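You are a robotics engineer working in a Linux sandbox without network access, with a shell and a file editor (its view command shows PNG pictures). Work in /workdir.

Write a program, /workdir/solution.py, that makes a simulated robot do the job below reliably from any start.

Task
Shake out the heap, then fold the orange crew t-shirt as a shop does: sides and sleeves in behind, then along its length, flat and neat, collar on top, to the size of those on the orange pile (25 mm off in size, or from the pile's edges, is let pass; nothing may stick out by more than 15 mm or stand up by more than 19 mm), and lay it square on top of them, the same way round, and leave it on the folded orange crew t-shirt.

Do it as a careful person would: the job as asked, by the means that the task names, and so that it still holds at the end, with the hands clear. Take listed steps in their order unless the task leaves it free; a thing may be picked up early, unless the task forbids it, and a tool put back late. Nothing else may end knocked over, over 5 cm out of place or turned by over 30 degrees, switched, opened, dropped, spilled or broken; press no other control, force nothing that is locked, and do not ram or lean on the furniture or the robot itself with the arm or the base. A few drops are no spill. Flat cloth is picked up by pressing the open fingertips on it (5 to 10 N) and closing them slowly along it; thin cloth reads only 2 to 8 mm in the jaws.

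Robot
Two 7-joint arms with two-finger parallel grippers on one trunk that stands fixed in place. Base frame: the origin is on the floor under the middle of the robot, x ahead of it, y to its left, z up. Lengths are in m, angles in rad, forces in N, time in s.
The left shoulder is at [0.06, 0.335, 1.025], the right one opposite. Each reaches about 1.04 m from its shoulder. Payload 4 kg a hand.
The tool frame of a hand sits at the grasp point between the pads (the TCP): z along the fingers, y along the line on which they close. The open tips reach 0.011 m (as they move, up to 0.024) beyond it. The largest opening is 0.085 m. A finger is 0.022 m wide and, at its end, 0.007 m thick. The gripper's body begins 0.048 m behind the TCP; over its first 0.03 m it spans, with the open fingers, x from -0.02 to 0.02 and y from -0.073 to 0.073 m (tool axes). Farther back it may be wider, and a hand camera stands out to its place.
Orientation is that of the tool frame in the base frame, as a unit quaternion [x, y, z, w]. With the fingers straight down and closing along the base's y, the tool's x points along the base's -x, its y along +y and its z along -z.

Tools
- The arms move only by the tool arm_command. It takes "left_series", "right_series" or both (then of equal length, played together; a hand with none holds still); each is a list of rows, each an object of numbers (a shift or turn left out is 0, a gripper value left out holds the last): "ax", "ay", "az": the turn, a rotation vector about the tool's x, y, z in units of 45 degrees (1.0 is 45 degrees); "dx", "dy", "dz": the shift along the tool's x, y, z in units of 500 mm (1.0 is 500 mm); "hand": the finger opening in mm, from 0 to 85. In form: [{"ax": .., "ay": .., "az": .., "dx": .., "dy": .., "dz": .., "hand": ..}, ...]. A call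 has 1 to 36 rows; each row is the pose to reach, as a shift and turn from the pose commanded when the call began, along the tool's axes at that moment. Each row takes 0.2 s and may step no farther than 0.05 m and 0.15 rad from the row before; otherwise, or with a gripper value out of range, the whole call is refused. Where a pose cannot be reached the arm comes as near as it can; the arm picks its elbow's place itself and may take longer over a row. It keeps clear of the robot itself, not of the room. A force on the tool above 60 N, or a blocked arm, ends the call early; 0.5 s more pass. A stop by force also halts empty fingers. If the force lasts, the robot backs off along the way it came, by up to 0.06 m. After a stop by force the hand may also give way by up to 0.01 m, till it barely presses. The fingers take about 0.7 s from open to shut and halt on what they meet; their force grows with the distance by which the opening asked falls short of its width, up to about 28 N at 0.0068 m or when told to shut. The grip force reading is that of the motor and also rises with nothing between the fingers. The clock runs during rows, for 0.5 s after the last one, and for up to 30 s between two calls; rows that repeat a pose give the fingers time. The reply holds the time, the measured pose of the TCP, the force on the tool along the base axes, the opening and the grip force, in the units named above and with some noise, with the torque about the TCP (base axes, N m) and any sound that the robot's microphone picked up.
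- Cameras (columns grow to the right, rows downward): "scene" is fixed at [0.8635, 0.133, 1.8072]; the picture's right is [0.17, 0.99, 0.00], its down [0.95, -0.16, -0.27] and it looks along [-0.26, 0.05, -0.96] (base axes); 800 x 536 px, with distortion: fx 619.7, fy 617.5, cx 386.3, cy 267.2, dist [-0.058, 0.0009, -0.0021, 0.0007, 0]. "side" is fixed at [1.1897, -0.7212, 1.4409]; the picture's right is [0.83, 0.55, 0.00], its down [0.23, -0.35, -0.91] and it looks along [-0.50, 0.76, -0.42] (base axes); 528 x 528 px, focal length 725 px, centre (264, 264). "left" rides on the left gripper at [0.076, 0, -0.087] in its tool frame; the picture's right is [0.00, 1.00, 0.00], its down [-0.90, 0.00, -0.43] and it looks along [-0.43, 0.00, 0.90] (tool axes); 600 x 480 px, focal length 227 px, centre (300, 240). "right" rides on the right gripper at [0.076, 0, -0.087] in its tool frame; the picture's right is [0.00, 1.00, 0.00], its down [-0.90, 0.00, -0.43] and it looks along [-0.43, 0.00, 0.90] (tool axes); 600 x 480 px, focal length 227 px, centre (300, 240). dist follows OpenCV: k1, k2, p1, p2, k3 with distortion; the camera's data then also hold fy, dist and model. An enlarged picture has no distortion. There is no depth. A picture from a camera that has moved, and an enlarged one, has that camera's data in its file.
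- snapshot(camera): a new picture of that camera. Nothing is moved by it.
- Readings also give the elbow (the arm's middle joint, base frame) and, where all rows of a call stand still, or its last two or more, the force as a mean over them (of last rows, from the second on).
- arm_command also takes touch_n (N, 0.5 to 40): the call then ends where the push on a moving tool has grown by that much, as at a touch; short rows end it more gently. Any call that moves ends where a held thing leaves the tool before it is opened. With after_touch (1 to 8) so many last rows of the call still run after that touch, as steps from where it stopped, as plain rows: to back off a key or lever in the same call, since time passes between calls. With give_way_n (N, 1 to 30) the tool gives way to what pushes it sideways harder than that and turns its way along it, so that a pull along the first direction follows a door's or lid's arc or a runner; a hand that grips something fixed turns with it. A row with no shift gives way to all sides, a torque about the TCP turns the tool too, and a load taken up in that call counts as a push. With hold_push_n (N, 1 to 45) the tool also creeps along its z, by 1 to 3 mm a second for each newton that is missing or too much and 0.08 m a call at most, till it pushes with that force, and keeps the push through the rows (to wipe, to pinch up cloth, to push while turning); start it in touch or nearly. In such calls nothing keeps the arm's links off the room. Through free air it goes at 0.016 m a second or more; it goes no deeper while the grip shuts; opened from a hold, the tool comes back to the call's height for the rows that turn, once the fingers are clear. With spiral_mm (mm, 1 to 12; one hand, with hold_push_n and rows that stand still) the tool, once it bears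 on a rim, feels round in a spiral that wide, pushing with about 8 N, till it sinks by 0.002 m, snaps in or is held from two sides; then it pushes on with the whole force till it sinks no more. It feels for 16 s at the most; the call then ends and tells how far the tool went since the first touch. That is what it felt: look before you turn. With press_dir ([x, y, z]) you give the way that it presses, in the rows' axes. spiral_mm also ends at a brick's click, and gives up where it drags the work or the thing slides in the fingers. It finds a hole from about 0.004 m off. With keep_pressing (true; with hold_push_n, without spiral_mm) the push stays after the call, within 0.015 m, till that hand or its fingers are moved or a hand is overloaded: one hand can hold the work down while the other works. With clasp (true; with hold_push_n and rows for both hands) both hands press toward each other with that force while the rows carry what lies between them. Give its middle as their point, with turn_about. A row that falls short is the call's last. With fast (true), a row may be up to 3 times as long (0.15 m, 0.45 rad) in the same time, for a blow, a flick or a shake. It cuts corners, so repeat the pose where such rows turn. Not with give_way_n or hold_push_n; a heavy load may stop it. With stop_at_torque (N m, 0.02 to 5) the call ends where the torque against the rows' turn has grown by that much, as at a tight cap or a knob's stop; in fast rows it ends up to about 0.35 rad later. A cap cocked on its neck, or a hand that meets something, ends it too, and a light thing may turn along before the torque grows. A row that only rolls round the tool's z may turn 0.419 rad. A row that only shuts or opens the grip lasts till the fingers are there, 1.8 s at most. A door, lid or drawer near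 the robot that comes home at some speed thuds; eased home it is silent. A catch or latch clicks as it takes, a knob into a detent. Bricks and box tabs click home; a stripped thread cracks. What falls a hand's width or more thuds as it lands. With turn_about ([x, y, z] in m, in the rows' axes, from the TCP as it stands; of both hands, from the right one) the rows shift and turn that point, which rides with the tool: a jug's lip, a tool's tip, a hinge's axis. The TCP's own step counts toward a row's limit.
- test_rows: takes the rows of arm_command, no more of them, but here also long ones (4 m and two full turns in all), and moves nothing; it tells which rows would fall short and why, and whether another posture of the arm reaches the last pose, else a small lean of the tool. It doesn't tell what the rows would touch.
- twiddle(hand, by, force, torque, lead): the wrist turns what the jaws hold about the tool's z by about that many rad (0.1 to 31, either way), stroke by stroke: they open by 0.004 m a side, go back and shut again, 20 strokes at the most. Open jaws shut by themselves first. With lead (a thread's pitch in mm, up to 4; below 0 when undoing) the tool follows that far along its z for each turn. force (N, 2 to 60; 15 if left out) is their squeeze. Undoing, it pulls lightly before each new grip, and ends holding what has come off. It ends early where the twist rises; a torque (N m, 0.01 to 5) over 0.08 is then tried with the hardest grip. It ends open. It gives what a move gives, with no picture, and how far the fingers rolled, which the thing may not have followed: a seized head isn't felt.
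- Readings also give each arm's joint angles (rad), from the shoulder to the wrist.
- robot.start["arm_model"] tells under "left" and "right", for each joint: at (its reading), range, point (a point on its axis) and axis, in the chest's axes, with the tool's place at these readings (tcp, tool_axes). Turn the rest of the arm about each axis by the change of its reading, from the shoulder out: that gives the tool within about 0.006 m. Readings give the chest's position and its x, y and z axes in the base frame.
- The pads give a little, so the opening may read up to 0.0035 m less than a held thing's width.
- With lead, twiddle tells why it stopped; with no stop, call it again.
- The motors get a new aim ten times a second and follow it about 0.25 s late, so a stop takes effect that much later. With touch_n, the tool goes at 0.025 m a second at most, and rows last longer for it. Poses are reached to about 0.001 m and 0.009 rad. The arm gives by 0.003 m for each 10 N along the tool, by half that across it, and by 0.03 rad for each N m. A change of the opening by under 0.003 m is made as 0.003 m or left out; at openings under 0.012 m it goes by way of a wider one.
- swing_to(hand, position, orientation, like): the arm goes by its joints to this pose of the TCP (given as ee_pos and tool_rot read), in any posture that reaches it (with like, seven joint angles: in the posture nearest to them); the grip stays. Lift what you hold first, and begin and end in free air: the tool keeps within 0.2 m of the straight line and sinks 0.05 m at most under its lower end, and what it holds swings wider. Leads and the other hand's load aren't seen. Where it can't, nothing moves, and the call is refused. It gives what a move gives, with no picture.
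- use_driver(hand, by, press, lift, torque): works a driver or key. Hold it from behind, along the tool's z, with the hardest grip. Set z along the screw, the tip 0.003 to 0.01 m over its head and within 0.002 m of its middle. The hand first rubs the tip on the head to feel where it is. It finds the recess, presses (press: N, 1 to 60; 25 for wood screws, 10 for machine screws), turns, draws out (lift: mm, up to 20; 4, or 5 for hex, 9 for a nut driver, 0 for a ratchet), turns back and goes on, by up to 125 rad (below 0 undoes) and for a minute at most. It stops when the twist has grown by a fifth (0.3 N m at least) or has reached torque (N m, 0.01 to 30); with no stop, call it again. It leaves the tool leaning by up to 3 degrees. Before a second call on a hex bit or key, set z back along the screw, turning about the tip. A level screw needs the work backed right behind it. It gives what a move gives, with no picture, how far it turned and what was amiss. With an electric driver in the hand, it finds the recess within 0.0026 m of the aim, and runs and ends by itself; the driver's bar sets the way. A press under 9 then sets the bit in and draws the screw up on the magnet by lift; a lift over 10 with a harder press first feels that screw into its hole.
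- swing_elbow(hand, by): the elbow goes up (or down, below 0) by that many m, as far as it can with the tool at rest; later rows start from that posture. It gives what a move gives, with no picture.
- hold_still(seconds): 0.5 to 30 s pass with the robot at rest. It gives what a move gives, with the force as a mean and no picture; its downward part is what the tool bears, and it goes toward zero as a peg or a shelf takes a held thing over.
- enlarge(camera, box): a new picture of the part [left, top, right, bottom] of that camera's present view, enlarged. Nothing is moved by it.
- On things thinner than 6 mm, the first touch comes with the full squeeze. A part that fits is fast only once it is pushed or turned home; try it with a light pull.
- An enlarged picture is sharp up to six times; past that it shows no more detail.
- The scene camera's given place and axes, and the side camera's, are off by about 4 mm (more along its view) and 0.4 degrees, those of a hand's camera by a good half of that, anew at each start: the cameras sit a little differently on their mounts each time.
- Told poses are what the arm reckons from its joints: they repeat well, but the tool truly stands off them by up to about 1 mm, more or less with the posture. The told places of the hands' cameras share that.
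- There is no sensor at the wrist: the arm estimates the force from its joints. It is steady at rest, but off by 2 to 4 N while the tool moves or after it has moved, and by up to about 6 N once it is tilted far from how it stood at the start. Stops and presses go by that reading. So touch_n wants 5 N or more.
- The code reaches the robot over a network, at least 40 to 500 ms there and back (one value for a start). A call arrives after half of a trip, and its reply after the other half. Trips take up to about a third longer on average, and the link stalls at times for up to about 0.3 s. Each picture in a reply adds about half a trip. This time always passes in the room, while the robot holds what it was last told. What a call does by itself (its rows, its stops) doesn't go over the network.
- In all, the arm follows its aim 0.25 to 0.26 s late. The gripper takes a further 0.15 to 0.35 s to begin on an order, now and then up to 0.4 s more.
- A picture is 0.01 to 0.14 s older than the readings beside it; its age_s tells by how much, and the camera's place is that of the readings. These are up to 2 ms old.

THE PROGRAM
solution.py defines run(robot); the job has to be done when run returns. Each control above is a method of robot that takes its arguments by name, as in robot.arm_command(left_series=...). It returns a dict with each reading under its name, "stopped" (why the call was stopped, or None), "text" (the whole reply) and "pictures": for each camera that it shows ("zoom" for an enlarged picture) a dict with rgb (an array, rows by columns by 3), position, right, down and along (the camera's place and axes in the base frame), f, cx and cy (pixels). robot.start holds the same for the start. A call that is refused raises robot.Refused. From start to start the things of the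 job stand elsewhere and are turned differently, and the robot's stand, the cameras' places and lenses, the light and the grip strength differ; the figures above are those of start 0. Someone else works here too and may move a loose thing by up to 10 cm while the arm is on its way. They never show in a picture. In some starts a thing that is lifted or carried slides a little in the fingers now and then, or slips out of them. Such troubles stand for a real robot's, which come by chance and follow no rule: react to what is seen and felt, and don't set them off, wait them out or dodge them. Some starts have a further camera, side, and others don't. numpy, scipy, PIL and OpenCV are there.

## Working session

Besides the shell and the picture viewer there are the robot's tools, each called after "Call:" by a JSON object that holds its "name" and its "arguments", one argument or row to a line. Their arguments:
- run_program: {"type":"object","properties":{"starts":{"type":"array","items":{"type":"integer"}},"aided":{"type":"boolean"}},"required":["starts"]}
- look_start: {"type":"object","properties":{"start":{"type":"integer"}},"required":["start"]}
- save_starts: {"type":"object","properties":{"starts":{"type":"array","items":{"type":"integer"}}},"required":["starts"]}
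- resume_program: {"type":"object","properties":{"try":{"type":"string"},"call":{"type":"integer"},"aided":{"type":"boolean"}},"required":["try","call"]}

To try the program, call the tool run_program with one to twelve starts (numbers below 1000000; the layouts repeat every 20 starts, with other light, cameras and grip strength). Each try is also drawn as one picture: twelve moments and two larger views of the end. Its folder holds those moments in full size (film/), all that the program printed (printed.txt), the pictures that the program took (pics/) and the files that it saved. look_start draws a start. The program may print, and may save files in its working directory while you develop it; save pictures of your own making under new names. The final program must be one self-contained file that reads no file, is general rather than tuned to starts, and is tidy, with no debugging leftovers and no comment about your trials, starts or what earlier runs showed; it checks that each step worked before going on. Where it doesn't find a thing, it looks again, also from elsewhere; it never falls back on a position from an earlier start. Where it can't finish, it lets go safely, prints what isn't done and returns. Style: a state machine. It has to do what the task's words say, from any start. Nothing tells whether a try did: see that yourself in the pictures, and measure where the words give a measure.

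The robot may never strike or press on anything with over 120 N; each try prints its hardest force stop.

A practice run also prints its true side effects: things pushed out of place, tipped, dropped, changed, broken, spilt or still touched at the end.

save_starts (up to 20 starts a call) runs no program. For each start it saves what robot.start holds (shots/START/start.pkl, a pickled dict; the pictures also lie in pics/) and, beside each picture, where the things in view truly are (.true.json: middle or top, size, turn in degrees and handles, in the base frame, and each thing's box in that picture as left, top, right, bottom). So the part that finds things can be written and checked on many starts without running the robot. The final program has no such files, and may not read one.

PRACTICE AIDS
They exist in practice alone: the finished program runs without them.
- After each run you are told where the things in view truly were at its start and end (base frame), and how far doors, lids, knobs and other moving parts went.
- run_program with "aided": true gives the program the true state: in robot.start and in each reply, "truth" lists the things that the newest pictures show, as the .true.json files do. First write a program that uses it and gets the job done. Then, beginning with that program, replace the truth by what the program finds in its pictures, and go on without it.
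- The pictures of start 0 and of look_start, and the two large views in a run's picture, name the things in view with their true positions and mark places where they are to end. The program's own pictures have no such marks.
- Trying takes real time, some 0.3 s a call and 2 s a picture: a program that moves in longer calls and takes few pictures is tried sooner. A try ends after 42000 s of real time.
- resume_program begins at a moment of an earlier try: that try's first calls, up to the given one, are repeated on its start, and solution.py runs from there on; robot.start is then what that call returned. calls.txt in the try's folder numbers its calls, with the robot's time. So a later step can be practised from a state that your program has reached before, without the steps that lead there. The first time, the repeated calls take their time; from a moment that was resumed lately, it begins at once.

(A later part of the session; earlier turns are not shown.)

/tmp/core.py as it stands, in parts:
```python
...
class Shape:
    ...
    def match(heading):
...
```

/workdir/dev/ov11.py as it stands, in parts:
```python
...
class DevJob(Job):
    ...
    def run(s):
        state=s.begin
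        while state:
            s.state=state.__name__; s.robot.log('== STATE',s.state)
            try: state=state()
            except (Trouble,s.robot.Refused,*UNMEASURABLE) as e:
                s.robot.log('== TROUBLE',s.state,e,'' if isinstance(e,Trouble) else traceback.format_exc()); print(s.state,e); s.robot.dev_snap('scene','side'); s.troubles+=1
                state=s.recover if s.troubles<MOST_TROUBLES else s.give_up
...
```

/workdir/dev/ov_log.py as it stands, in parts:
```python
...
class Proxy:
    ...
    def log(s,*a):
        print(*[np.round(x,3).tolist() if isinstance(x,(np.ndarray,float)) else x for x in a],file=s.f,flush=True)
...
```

```bash
cd /workdir && for r in 4172 4198 4219 4222 4055; do echo "== $r"; grep -E "STATE|TAUT|TROUBLE|spot|survey area" runs/013_start$r/log.txt | sed 's/deeper/d/; s/open [0-9.]* goal//; s/== STATE //' | cut -c1-130 | awk '/^[a-z_]+$/{printf "%s> ",$0; next} {print}'; done | cut -c1-170 | head -150
```

```text
== 4172
begin> survey>    survey area 0.04 print False hem None
pick>    spot right [0.725, 0.112] d 0.0   key dist [0.108, 0.159, 0.02, 0.182, 0.194]
trail>    spot left [0.569, -0.167] d 0.0   key dist [0.013, 0.139, 0.404, 0.102, 0.388]
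span>    TAUT span 0.758
exchange>    spot left [0.757, -0.036] d 0.0   key dist [0.375, 0.108, 0.591, 0.022, 0.355]
hang>    TAUT hang 0.66
survey>    survey area 0.266 print False hem ([0.952, -0.129], -0.013, False, 0.524)
take_hem>    spot left [0.943, 0.085] d 0.0   key dist [0.006, 0.443, 0.724, 0.485, 0.456]
   spot right [0.925, -0.347] d 0.0   key dist [0.437, 0.011, 0.467, 0.708, 0.427]
draw_flat> == TROUBLE draw_flat no cloth in the left hand 
recover> trail>    spot left [0.599, -0.073] d 0.0   key dist [0.527, 0.502, 0.323, 0.123, 0.111]
span>    TAUT span 0.756
exchange>    spot left [0.763, -0.234] d 0.0   key dist [0.035, 0.438, 0.029, 0.501, 0.382]
hang>    TAUT hang 0.491
draw_flat>    TAUT draw_flat 0.471
survey>    survey area 0.182 print False hem None
pick>    spot right [1.032, -0.317] d 0.0   key dist [0.454, 0.012, 0.483, 0.752, 0.673]
trail>    spot left [0.658, -0.081] d 0.0   key dist [0.496, 0.488, 0.294, 0.058, 0.094]
span>    TAUT span 0.8
exchange>    spot left [0.804, -0.291] d 0.0   key dist [0.093, 0.471, 0.015, 0.566, 0.373]
hang>    TAUT hang 0.596
trail>    spot right [0.612, -0.085] d 0.0   key dist [0.039, 0.308, 0.481, 0.105, 0.436]
span>    TAUT span 0.766
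exchange> survey>    survey area 0.214 print False hem ([0.651, -0.359], -1.389, False, 0.602)
take_hem> == TROUBLE take_hem a corner lies out of the left hand's reach 
recover> survey>    survey area 0.214 print False hem ([0.651, -0.359], -1.39, False, 0.602)
take_hem> == TROUBLE take_hem a corner lies out of the left hand's reach 
recover> survey>    survey area 0.214 print False hem ([0.651, -0.36], -1.39, False, 0.602)
take_hem> == TROUBLE take_hem a corner lies out of the left hand's reach 
recover> survey>    survey area 0.214 print False hem ([0.65, -0.36], -1.391, False, 0.601)
pick>    spot right [0.424, 0.188] d 0.0   key dist [0.66, 0.526, 0.015, 0.644, 0.309]
trail> == 4198
begin> survey>    survey area 0.039 print False hem None
pick>    spot right [0.623, -0.083] d 0.0   key dist [0.157, 0.062, 0.22, 0.109, 0.134]
trail>    spot left [0.654, -0.307] d 0.0   key dist [0.076, 0.009, 0.145, 0.331, 0.372]
span> == TROUBLE span no cloth in the left hand 
recover> trail>    spot left [0.69, -0.295] d 0.0   key dist [0.027, 0.009, 0.132, 0.299, 0.381]
span>    TAUT span 0.492
trail>    spot right [0.631, -0.185] d 0.0   key dist [0.468, 0.527, 0.298, 0.136, 0.094]
span>    TAUT span 0.751
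exchange>    spot right [0.811, -0.172] d 0.0   key dist [0.057, 0.511, 0.018, 0.435, 0.357]
hang>    TAUT hang 0.61
survey>    survey area 0.263 print True hem None
pick>    spot right [0.458, 0.14] d 0.0   key dist [0.319, 0.026, 0.461, 0.6, 0.623]
trail>    spot left [0.669, -0.112] d 0.0   key dist [0.522, 0.513, 0.37, 0.018, 0.164]
span>    TAUT span 0.794
exchange> survey>    survey area 0.218 print True hem ([0.632, -0.432], -1.539, False, 0.597)
take_hem> == TROUBLE take_hem a corner lies out of the left hand's reach 
recover> survey>    survey area 0.219 print True hem ([0.633, -0.434], -1.535, False, 0.6)
pick>    spot right [0.706, 0.039] d 0.0   key dist [0.365, 0.605, 0.441, 0.309, 0.073]
trail>    spot left [0.566, -0.206] d 0.0   key dist [0.122, 0.035, 0.391, 0.331, 0.418]
span>    TAUT span 0.735
exchange>    spot left [0.729, -0.272] d 0.0   key dist [0.321, 0.494, 0.027, 0.2, 0.38]
hang>    TAUT hang 0.488
draw_flat>    TAUT draw_flat 0.468
== 4219
begin> survey>    survey area 0.045 print False hem None
pick>    spot left [0.581, -0.094] d 0.0   key dist [0.11, 0.158, 0.026, 0.183, 0.189]
trail>    spot right [0.642, 0.004] d 0.0   key dist [0.034, 0.178, 0.404, 0.162, 0.312]
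   spot right [0.654, -0.005] d 0.007   key dist [0.036, 0.182, 0.415, 0.161, 0.312]
span> == TROUBLE span no cloth in the right hand 
recover> trail>    spot right [0.682, -0.011] d 0.0   key dist [0.022, 0.179, 0.426, 0.145, 0.337]
span>    TAUT span 0.806
exchange>    spot right [0.799, -0.274] d 0.0   key dist [0.401, 0.113, 0.643, 0.021, 0.364]
hang>    TAUT hang 0.681
survey>    survey area 0.263 print False hem ([0.961, -0.129], -0.074, False, 0.547)
take_hem>    spot left [0.949, 0.095] d 0.0   key dist [0.462, 0.021, 0.52, 0.699, 0.413]
   spot right [0.935, -0.347] d 0.0   key dist [0.025, 0.459, 0.754, 0.457, 0.442]
draw_flat>    TAUT draw_flat 0.453
survey>    survey area 0.32 print True hem ([1.03, -0.062], 0.0, True, 0.662)
pick>    spot right [0.466, 0.211] d 0.0   key dist [0.756, 0.563, 0.021, 0.537, 0.278]
trail>    spot left [0.623, -0.179] d 0.0   key dist [0.017, 0.113, 0.373, 0.038, 0.352]
span>    TAUT span 0.778
exchange>    spot left [0.721, -0.102] d 0.0   key dist [0.397, 0.02, 0.511, 0.064, 0.318]
hang>    TAUT hang 0.589
trail>    spot right [0.73, -0.073] d 0.0   key dist [0.433, 0.499, 0.307, 0.125, 0.129]
span>    TAUT span 0.76
exchange>    spot right [0.751, 0.003] d 0.0   key dist [0.016, 0.398, 0.127, 0.502, 0.493]
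    self.grasp(lambda d: {free: self.corner_spot(free, self.scene.shirt.farthest((1, 0)), 0.016 + deeper)})
== 4222
begin> survey>    survey area 0.045 print False hem None
pick>    spot right [0.622, -0.017] d 0.0   key dist [0.079, 0.071, 0.091, 0.119, 0.128]
trail>    spot left [0.716, -0.215] d 0.0   key dist [0.413, 0.459, 0.04, 0.178, 0.048]
span> == TROUBLE span no cloth in the left hand 
recover> trail>    spot left [0.71, -0.197] d 0.0   key dist [0.485, 0.48, 0.071, 0.176, 0.073]
   spot left [0.63, -0.203] d 0.007   key dist [0.372, 0.452, 0.148, 0.09, 0.022]
span>    TAUT span 0.488
trail>    spot right [0.671, -0.089] d 0.0   key dist [0.306, 0.018, 0.308, 0.422, 0.431]
span>    TAUT span 0.809
exchange>    spot right [0.781, -0.29] d 0.0   key dist [0.089, 0.425, 0.014, 0.564, 0.369]
hang>    TAUT hang 0.649
survey>    survey area 0.278 print False hem ([0.976, -0.18], -0.102, False, 0.555)
take_hem>    spot left [0.98, 0.038] d 0.0   key dist [0.012, 0.456, 0.719, 0.493, 0.465]
   spot right [0.941, -0.399] d 0.0   key dist [0.448, 0.019, 0.472, 0.726, 0.498]
draw_flat>    TAUT draw_flat 0.456
survey>    survey area 0.32 print False hem ([1.033, -0.128], 0.039, True, 0.677)
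== 4055
begin> survey>    survey area 0.04 print False hem None
pick>    spot right [0.724, 0.112] d 0.0   key dist [0.109, 0.159, 0.02, 0.182, 0.193]
trail>    spot left [0.576, -0.119] d 0.0   key dist [0.058, 0.169, 0.431, 0.104, 0.404]
span>    TAUT span 0.732
exchange>    spot left [0.737, -0.032] d 0.0   key dist [0.356, 0.097, 0.567, 0.045, 0.33]
hang>    TAUT hang 0.642
survey>    survey area 0.267 print False hem ([0.949, -0.121], -0.021, False, 0.523)
take_hem>    spot left [0.941, 0.097] d 0.0   key dist [0.014, 0.451, 0.712, 0.47, 0.462]
   spot right [0.918, -0.34] d 0.0   key dist [0.446, 0.016, 0.452, 0.686, 0.433]
draw_flat>    TAUT draw_flat 0.453
survey>    survey area 0.317 print False hem ([1.03, -0.072], 0.0, True, 0.678)
fold_sides>    spot left [1.003, 0.16] d 0.0  [0.001, -0.161] key dist [0.026, 0.455, 0.737, 0.527, 0.667]
   spot right [0.502, 0.203] d 0.0  [0.002, -0.222] key dist [0.527, 0.718, 0.537, 0.029, 0.309]
   spot right [1.007, -0.286] d 0.0  [-0.003, 0.125] key dist [0.284, 0.015, 0.554, 0.593, 0.654]
   spot left [0.481, -0.372] d 0.0  [-0.005, 0.245] key dist [0.655, 0.548, 0.048, 0.362, 0.304]
fold_length>    spot left [1.006, 0.047] d 0.0  [-0.524, -0.003] key dist [0.068, 0.201, 0.59, 0.526, 0.631]
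   spot right [1.007, -0.205] d 0.0  [-0.524, -0.003] key dist [0.187, 0.052, 0.561, 0.56, 0.631]
== TROUBLE fold_length the folded shirt is not of the pile's size 
recover> survey>    survey area 0.084 print False hem None
pick>    spot right [0.654, 0.052] d 0.0   key dist [0.158, 0.263, 0.308, 0.214, 0.302]
trail>    spot left [0.691, -0.177] d 0.0   key dist [0.163, 0.234, 0.044, 0.214, 0.112]
span>    TAUT span 0.502
trail>    spot right [0.608, -0.024] d 0.0   key dist [0.021, 0.346, 0.45, 0.223, 0.431]
span>    TAUT span 0.777
exchange>    spot right [0.803, -0.264] d 0.0   key dist [0.415, 0.096, 0.575, 0.014, 0.379]
hang>    TAUT hang 0.643
survey>    survey area 0.242 print False hem ([0.918, -0.073], 0.138, False, 0.516)
take_hem>    spot left [0.857, 0.143] d 0.0   key dist [0.465, 0.017, 0.332, 0.702, 0.386]
   spot right [0.937, -0.296] d 0.0   key dist [0.023, 0.458, 0.579, 0.491, 0.437]
```

```bash
cd /workdir && sed -n 1,30p dev/tv.py; sed -n 1,25p dev/pk.py; grep -E "snapshot|enlarge" runs/013_start4134/log.txt | sed -n '20,60p' | cut -c1-100
```

```text
"""tv.py out cols RUNGLOB x0,x1,y0,y1,res z pattern@idx ... : rectified top views with a grid"""
import sys,glob,re,cv2,numpy as np
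sys.path.insert(0,'/workdir/dev'); from cam import *; from pk import index
out,cols=sys.argv[1],int(sys.argv[2]); x0,x1,y0,y1,res=map(float,sys.argv[4].split(',')); z=float(sys.argv[5]); ims=[]
for d in [x for g in sys.argv[3].split(',') for x in sorted(glob.glob(g))]:
    I=index(d)
    for p in sys.argv[6:]:
        p,_,k=p.partition('@'); m=[x for x in I if re.search(p,x[1])]
        for f,_ in (m if k=='*' else [m[int(k or 0)]] if len(m)>int(k or 0)>=-len(m) else [(None,'')]):
            if f is None: ims.append(None); continue
            im=top(load(f),z,x0,x1,y0,y1,res)[...,::-1].copy()
            for x in np.arange(0,1.5,0.1):
                for y in np.arange(-1,1,0.1): cv2.drawMarker(im,(int(round((y1-y)/res)),int(round((x1-x)/res))),(0,0,0),0,5)
            cv2.putText(im,d.split('start')[-1]+' '+f.split('/')[-1][:-4],(3,14),0,0.45,(0,255,255),1); ims.append(im)
Z=np.zeros_like(next(i for i in ims if i is not None)); ims=[Z if i is None else i for i in ims]; ims+=[Z]*(-len(ims)%cols)
cv2.imwrite(out,np.vstack([np.hstack(ims[i:i+cols]) for i in range(0,len(ims),cols)]))
"""pk.py out cols width RUNGLOB pattern[:index] ... : pictures by log pattern"""
import sys,glob,re,cv2,numpy as np
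def index(d):
    fs=sorted(glob.glob(d+'/pics/*.png')); fs=[f for f in fs if '/000_' not in f]
    calls=[l.rstrip('\n') for l in open(d+'/log.txt') if re.match(r'#\d+|   (snapshot|enlarge)',l)]
    out=[]; i=0
    for l in calls:
        if l.startswith('#'): continue
        cam='zoom' if 'enlarge' in l else l.split()[1]
        while i<len(fs) and not fs[i].endswith(cam+'.png'): i+=1
        if i<len(fs): out.append((fs[i],l.strip())); i+=1
    return out
def tile(f,label,w,crop=None):
    im=cv2.imread(f) if f else np.zeros((4,5,3),np.uint8); h=int(w*0.85); s=min(w/im.shape[1],h/im.shape[0]); im=cv2.resize(im,None,fx=s,fy=s,interpolation=cv2.INTER_AREA if s<1 else cv2.INTER_CUBIC)
    t=np.zeros((h,w,3),np.uint8); t[:im.shape[0],:im.shape[1]]=im[:h,:w]; cv2.putText(t,label,(3,14),0,0.45,(0,0,0),3); cv2.putText(t,label,(3,14),0,0.45,(0,255,255),1); return t
if __name__=='__main__':
    out,cols,w=sys.argv[1],int(sys.argv[2]),int(sys.argv[3]); ims=[]
    for d in [x for g in sys.argv[4].split(',') for x in sorted(glob.glob(g))]:
        I=index(d)
        for p in sys.argv[5:]:
            p,_,k=p.partition('@'); m=[x for x in I if re.search(p,x[1])]
            sel=m if k=='*' else [m[int(k or 0)]] if len(m)>int(k or 0)>=-len(m) else [(None,'')]
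            ims+=[tile(f,d.split('start')[-1]+' '+(f or '').split('/')[-1][:-4],w) for f,l in sel]
    ims+=[np.zeros_like(ims[0])]*(-len(ims)%cols)
    cv2.imwrite(out,np.vstack([np.hstack(ims[i:i+cols]) for i in range(0,len(ims),cols)]))
   snapshot right call 68 fold_side/grasp/grasp/picture
   snapshot left call 69 fold_side/grasp/grasp/picture
   snapshot left call 75 fold_side/fold_side/look/picture
   snapshot right call 76 fold_side/fold_side/look/picture
   enlarge right call 77 fold_sides/fold_side
   snapshot left call 79 fold_length/grasp/grasp/picture
   snapshot right call 80 fold_length/grasp/grasp/picture
   snapshot left call 84 fold_length/fold_length/grasp
   snapshot right call 85 fold_length/fold_length/grasp
   snapshot left call 90 fold_length/fold_length/look/picture
   snapshot right call 91 fold_length/fold_length/look/picture
   enlarge right call 92 fold_length
   enlarge left call 94 carry/<genexpr>/over_pile
   snapshot left call 96 carry/grasp/grasp/picture
   snapshot right call 97 carry/grasp/grasp/picture
   snapshot side call 102 carry
   snapshot side call 104 carry/lay_on_pile/lay_on_pile/through
   snapshot side call 106 carry/lay_on_pile/lay_on_pile/through
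   enlarge left call 111 faults/view_pile_top/view_pile_top/over_pile
   enlarge left call 113 faults/view_pile_top/view_pile_top/over_pile
   snapshot side call 114 inspect
```

```bash
cd /workdir && python3 dev/tv.py view/a.png 4 'runs/013_start4134,runs/013_start4111,runs/013_start4026,runs/013_start4055' 0.3,1.1,-0.45,0.3,0.0018 0.745 'right.*draw_flat/look@0' 'right.*fold_side/look@0' 'enlarge.*fold_side@0' 'enlarge.*fold_length@0'
```

```text
(no output)
```

View /workdir/view/a.png

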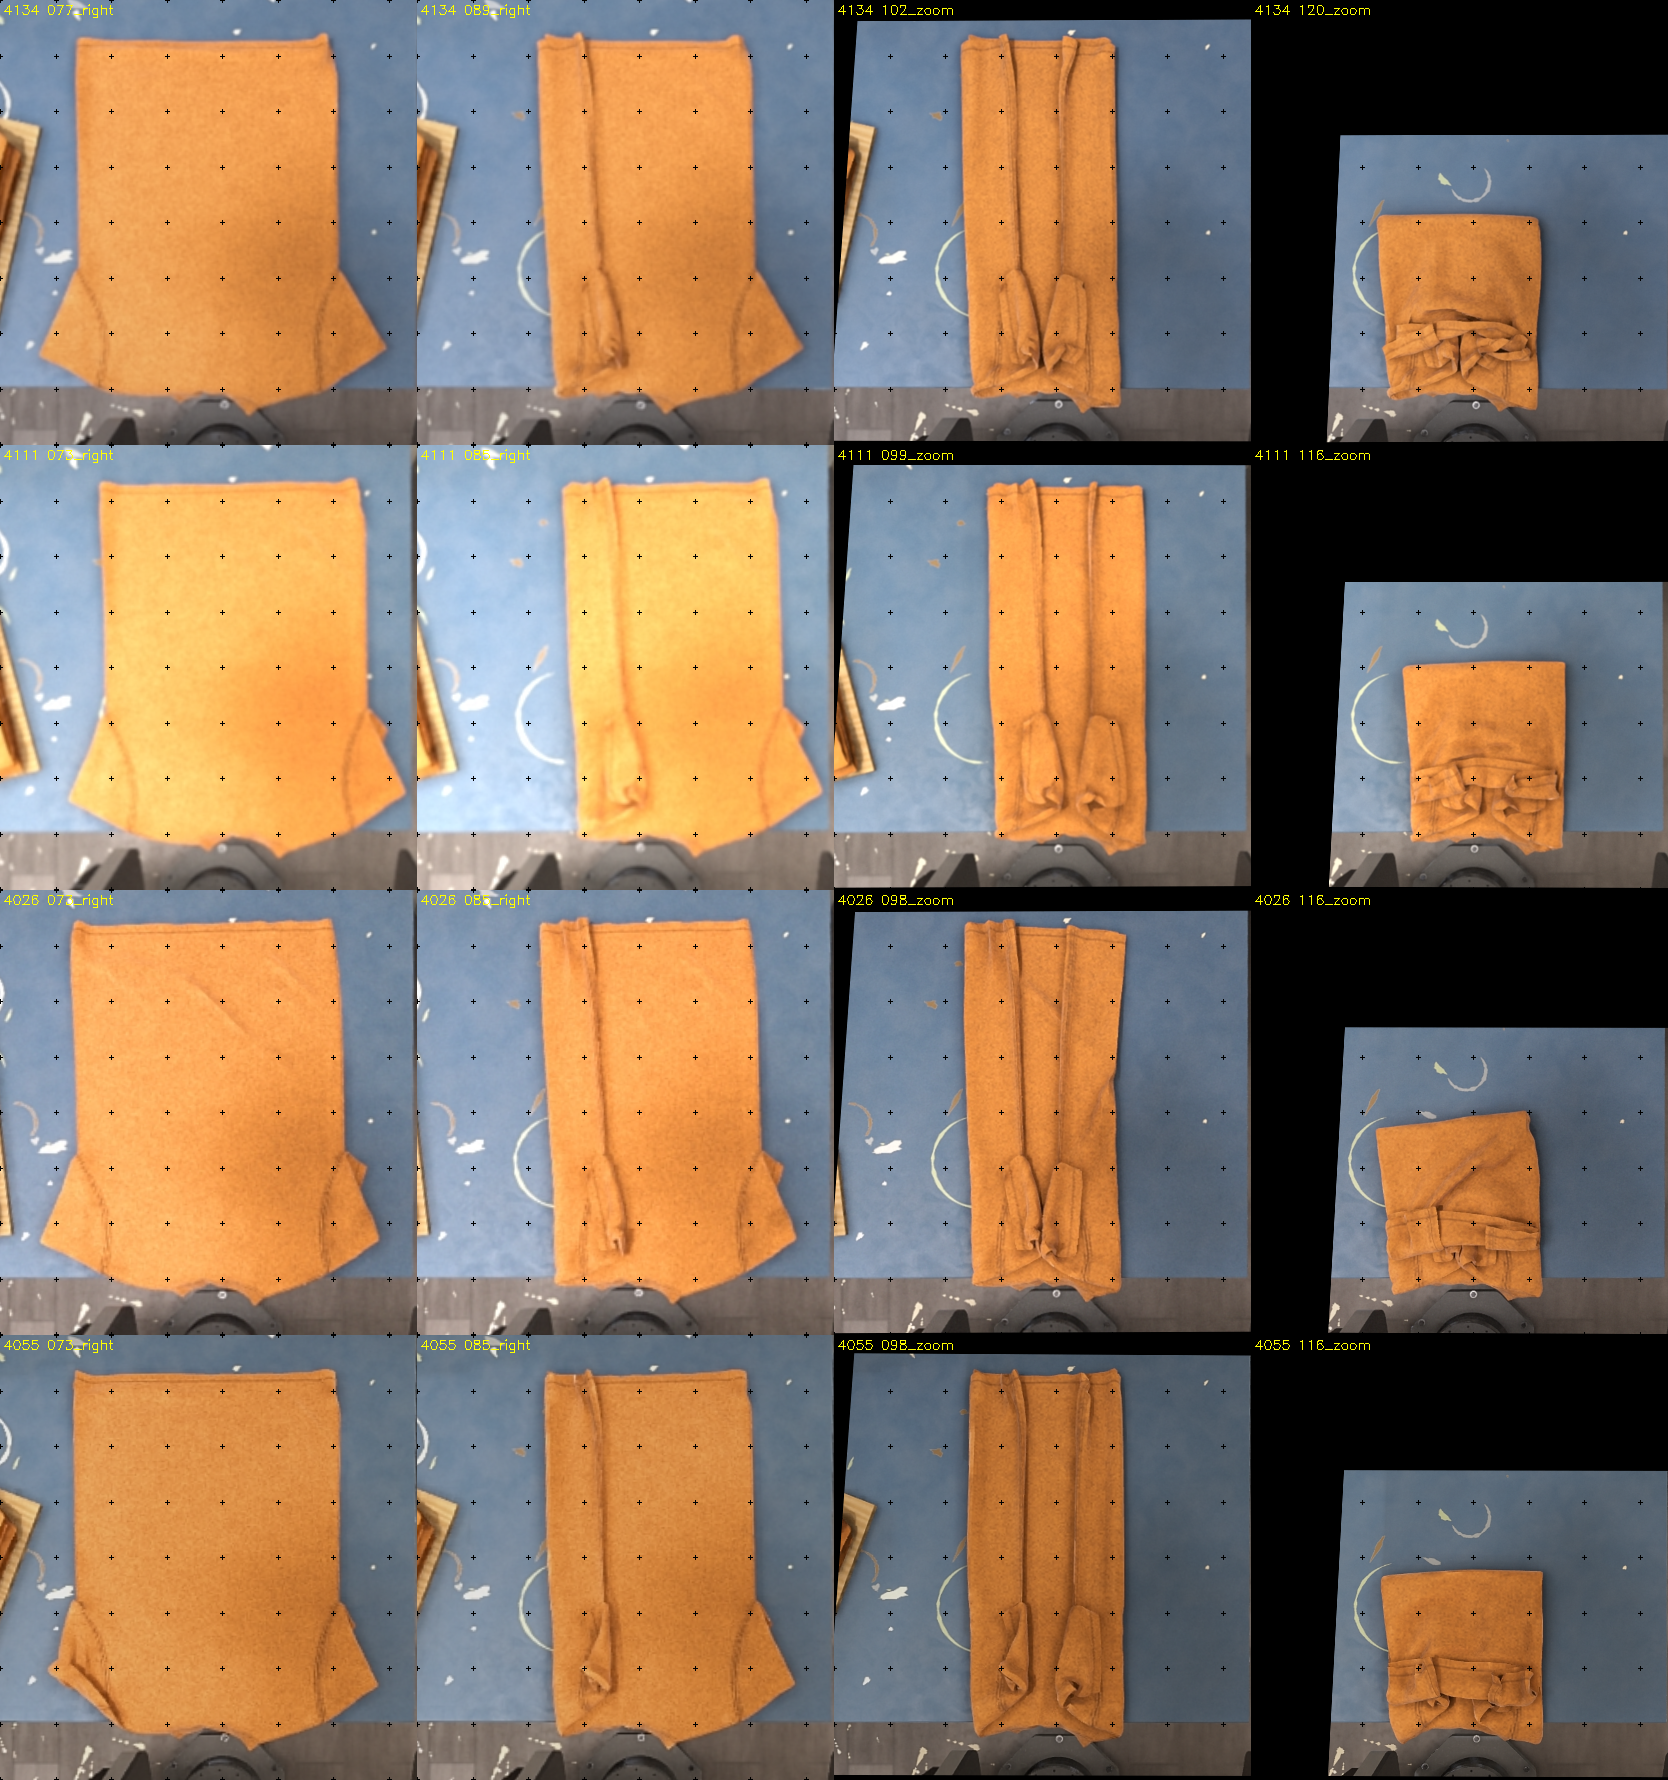

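```bash
cd /workdir && for r in 4198 4219 4222; do echo "== $r"; grep -B22 -m1 "TROUBLE span" runs/013_start$r/log.txt | grep -vE "^     (J|K)|snapshot" | cut -c1-200; done
```

```text
== 4198
   spot left [0.654, -0.307] deeper 0.0 open 0.045 goal  key dist [0.076, 0.009, 0.145, 0.331, 0.372]
#26 trail/grasp/grasp[6] t 60.5 wall 2053 L [0.631, -0.281, 0.857] 45.2 0.1 [-0.3, -0.8, 1.3] R [0.6, -0.618, 0.89] 4.3 13.3 [-1.3, -1.0, -2.6]
#28 trail/grasp/grasp[4] t 63.0 wall 2154 L [0.654, -0.315, 0.755] 45.2 0.1 [0.4, -0.6, 0.1] R [0.6, -0.619, 0.89] 4.3 13.4 [-1.9, -1.0, -2.0]
#29 trail/grasp/grasp/pinch[3] t 65.4 wall 2250 L [0.655, -0.315, 0.743] 1.3 21.7 [-3.4, 2.3, 7.6] R [0.6, -0.618, 0.89] 4.3 13.6 [-1.9, -1.0, -2.1]
#30 trail/grasp/grasp/pinch[1] t 66.2 wall 2299 L [0.654, -0.315, 0.757] 1.3 22.1 [-1.3, -1.6, 0.3] R [0.6, -0.618, 0.89] 4.3 13.2 [-1.6, -0.9, -1.8]
   level 0.74
== STATE span
#31 span/hold_up/hold_up[8] t 68.8 wall 2474 L [0.627, -0.076, 1.292] 0.0 17.5 [-1.6, 1.5, -0.6] R [0.618, -0.408, 1.317] 4.3 13.9 [-1.9, 0.1, -1.4]
     ! stopped in row 7 (left hand): the held thing left the tool; the commanded pose is now the measured one
== TROUBLE span no cloth in the left hand 
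== 4219
#25 trail/grasp/grasp[5] t 58.8 wall 1694 L [0.602, 0.406, 1.159] 3.6 22.3 [-0.4, -1.3, -0.4] R [0.653, -0.007, 0.852] 44.9 0.2 [0.5, 0.5, 0.1]
#27 trail/grasp/grasp[4] t 60.8 wall 1801 L [0.602, 0.406, 1.159] 3.6 21.7 [0.3, 0.0, -1.5] R [0.654, -0.006, 0.744] 45.2 1.3 [0.5, 0.6, 3.2]
#28 trail/grasp/grasp/pinch[3] t 66.9 wall 2152 L [0.601, 0.406, 1.159] 3.6 21.8 [0.5, 0.5, -1.1] R [0.655, -0.004, 0.745] 4.0 7.3 [1.2, 2.4, 8.1]
#29 trail/grasp/grasp/pinch[1] t 68.6 wall 2234 L [0.602, 0.406, 1.159] 3.6 21.6 [0.0, 0.3, -0.3] R [0.653, -0.006, 0.761] 2.3 3.1 [1.3, 0.1, -1.9]
   level 0.742
== STATE span
#30 span/hold_up/hold_up[9] t 72.2 wall 2426 L [0.621, 0.168, 1.402] 3.6 21.6 [-1.0, 2.2, -1.7] R [0.619, -0.407, 1.401] 2.3 3.9 [3.3, 0.7, -0.2]
#31 span/pull_taut/pull_taut[26] t 78.3 wall 2730 L [0.621, 0.287, 1.4] 3.6 22.1 [-0.4, 2.3, -3.2] R [0.619, -0.526, 1.401] 0.0 17.6 [2.9, -0.1, 0.0]
     ! stopped in row 26 (right hand): the force on the tool changed by as much as was asked; the commanded pose now lies on the row's line, as far along as the tool got
== TROUBLE span no cloth in the right hand 
== 4222
#29 trail/grasp/grasp/pinch[3] t 60.9 wall 2753 L [0.716, -0.215, 0.746] 1.8 36.6 [-2.4, 2.8, 7.5] R [0.599, -0.62, 0.894] 6.6 19.2 [0.0, 0.9, -0.8]
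#30 trail/grasp/grasp/pinch[1] t 62.5 wall 2891 L [0.716, -0.213, 0.761] 1.8 36.6 [-0.5, -0.3, 0.1] R [0.599, -0.62, 0.894] 6.6 19.3 [-0.1, 0.9, -0.9]
   level 0.744
== STATE span
#31 span/hold_up/hold_up[8] t 65.0 wall 3111 L [0.62, 0.033, 1.403] 1.8 36.6 [3.1, 0.3, -2.0] R [0.62, -0.409, 1.402] 6.6 19.2 [-0.2, -1.0, -2.8]
#32 span/pull_taut/pull_taut[36] t 67.6 wall 3298 L [0.62, 0.069, 1.403] 1.8 37.0 [2.4, -1.4, 0.4] R [0.62, -0.447, 1.402] 6.6 19.9 [-0.2, 1.3, -0.6]
     ! stopped in row 10 (left hand): the force on the tool changed by as much as was asked; the commanded pose now lies on the row's line, as far along as the tool got
#33 span/pull_taut/pull_taut[1] t 69.2 wall 3393 L [0.619, 0.062, 1.404] 1.8 36.5 [1.5, -0.5, -1.3] R [0.619, -0.441, 1.402] 6.6 19.1 [-0.7, 0.6, -0.9]
#34 span/pull_taut/pull_taut[33] t 71.1 wall 3499 L [0.62, 0.092, 1.404] 0.0 29.6 [2.4, 0.7, 0.7] R [0.62, -0.472, 1.402] 6.6 18.9 [-0.4, -1.1, -1.3]
     ! stopped in row 7 (left hand): the held thing left the tool; the commanded pose is now the measured one
== TROUBLE span no cloth in the left hand 
```

```bash
cd /workdir && python3 dev/pk.py view/a.png 6 300 'runs/013_start4172,runs/013_start4198,runs/013_start4219' 'right.*(exchange/look|hang/look|draw_flat/look)@*' ; python3 dev/pk.py view/b.png 6 300 'runs/013_start4172,runs/013_start4198,runs/013_start4219,runs/013_start4222' 'side.*hang/pull_taut@*' 'side.*draw_flat/pull_taut@*' 2>&1 | tail -1; python3 -c "
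import cv2;print(cv2.imread('view/a.png').shape, cv2.imread('view/b.png').shape)"
```

```text
(510, 1800, 3) (510, 1800, 3)
```

View /workdir/view/a.png

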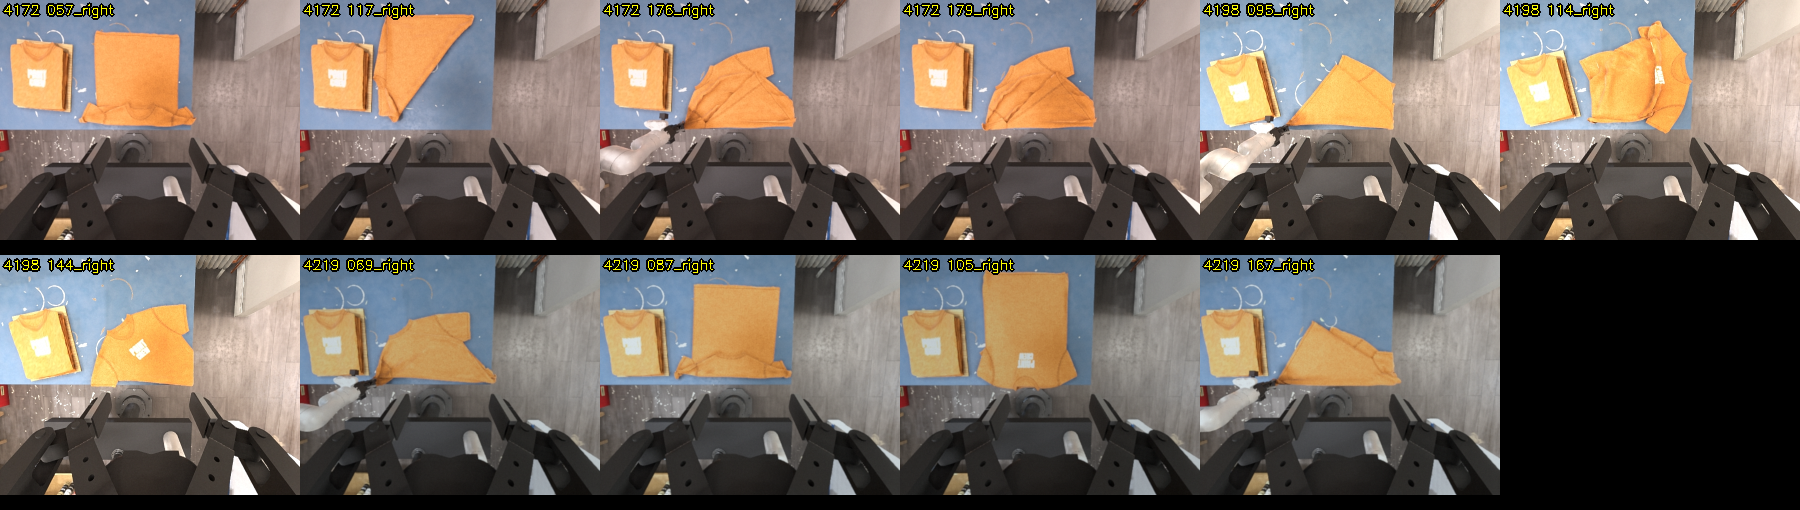

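View /workdir/view/b.png

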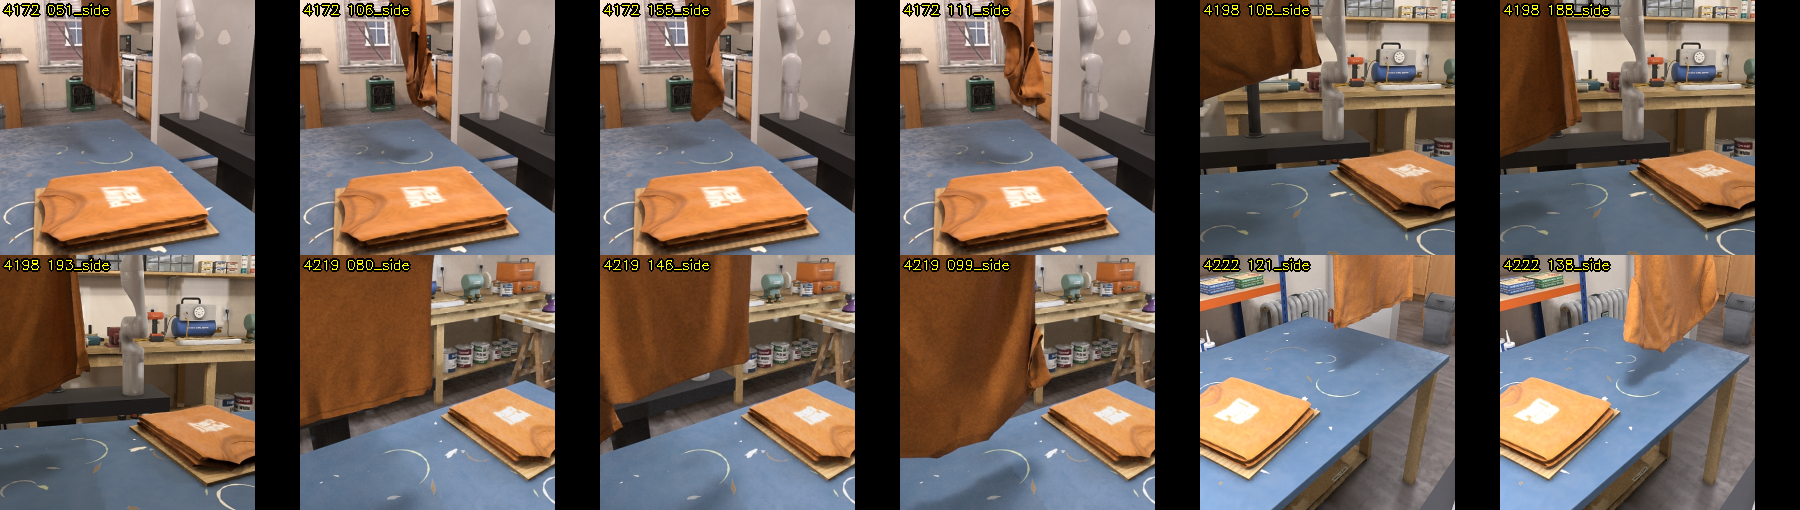

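```bash
cd /workdir && python3 - <<'EOF'
import glob,re,numpy as np
out={}
for d in sorted(glob.glob('runs/01[0-3]_*')):
    L=open(d+'/log.txt').read().split('\n'); seen=set()
    for i,l in enumerate(L):
        m=re.match(r'#\d+ (\w+)/(?:\w+/)*pull_taut\[(\d+)\].* L (\[.*?\]) .* R (\[.*?\])',l)
        if m and int(m[2])>2:
            st=m[1].replace('hang_by_sleeves','hang')
            out.setdefault(st,{}).setdefault(d[-4:],[]).append(int(1000*np.linalg.norm(np.subtract(eval(m[3]),eval(m[4])))))
for st in ('span','hang'): print(st,' '.join('%s:%s'%(k,'/'.join(map(str,v[:3]))) for k,v in out[st].items()))
EOF
grep -h -B1 -A3 "STATE hang" runs/013_start40*/log.txt runs/013_start41[0-5]*/log.txt >/dev/null; for r in runs/013_start4{000,026,064,088,111,134,157}; do grep -A1 "STATE exchange" -A12 $r/log.txt | grep spot | cut -c1-140; done
```

```text
span 1000:795 1021:752 1042:796 1063:762 1084:757 1105:830 1128:744 1149:794 1172:727 1195:736 1216:659/662/696 1238:738 2000:769 2024:711/744 2056:778 2067:800 2088:772 2113:788 2129:803 2154:788 2175:734 2182:824 2210:751 2237:787 3001:731 3023:807 3045:791/719/760 3060:800 3075:727 3086:797 3111:803/731/727 3127:754/714/752 3152:786/768/785 3178:693/718/709 3202:727 4000:777 4026:793 4055:732/477/502 4064:719/753 4088:775 4111:813 4134:809 4157:800 4172:758/756/800 4198:474/492/752 4219:813/806/643 4222:516/564/478
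hang 1000:682 1021:665 1042:669 1063:673 1084:688 1105:678 1128:669 1149:670 1172:580 1195:667 1238:679 2000:691 2024:608/633 2056:687 2067:633 2088:665 2113:683 2129:680 2154:649 2175:645 2182:689 2210:675 2237:686 3001:628/653 3023:680 3045:685 3060:676 3075:642 3086:676 3111:683/581/601 3127:685/728 3152:667/624/643 3178:678 3202:689 4000:669 4026:668 4055:642/643 4064:660 4088:697 4111:670 4134:701 4157:674 4172:661/481/491 4198:587/610/471 4219:682/575/589 4222:627/650
   spot left [0.859, -0.097] deeper 0.0 open 0.045 goal  key dist [0.512, 0.157, 0.64, 0.018, 0.37]
   spot left [0.846, -0.056] deeper 0.0 open 0.045 goal  key dist [0.49, 0.171, 0.644, 0.022, 0.372]
   spot left [0.717, 0.016] deeper 0.0 open 0.045 goal  key dist [0.342, 0.096, 0.582, 0.027, 0.341]
   spot left [0.835, -0.051] deeper 0.0 open 0.045 goal  key dist [0.481, 0.145, 0.654, 0.017, 0.364]
   spot left [0.83, -0.115] deeper 0.0 open 0.045 goal  key dist [0.492, 0.148, 0.635, 0.019, 0.374]
   spot left [0.857, -0.095] deeper 0.0 open 0.045 goal  key dist [0.504, 0.171, 0.657, 0.017, 0.385]
   spot left [0.835, -0.093] deeper 0.0 open 0.045 goal  key dist [0.492, 0.161, 0.635, 0.021, 0.375]
```

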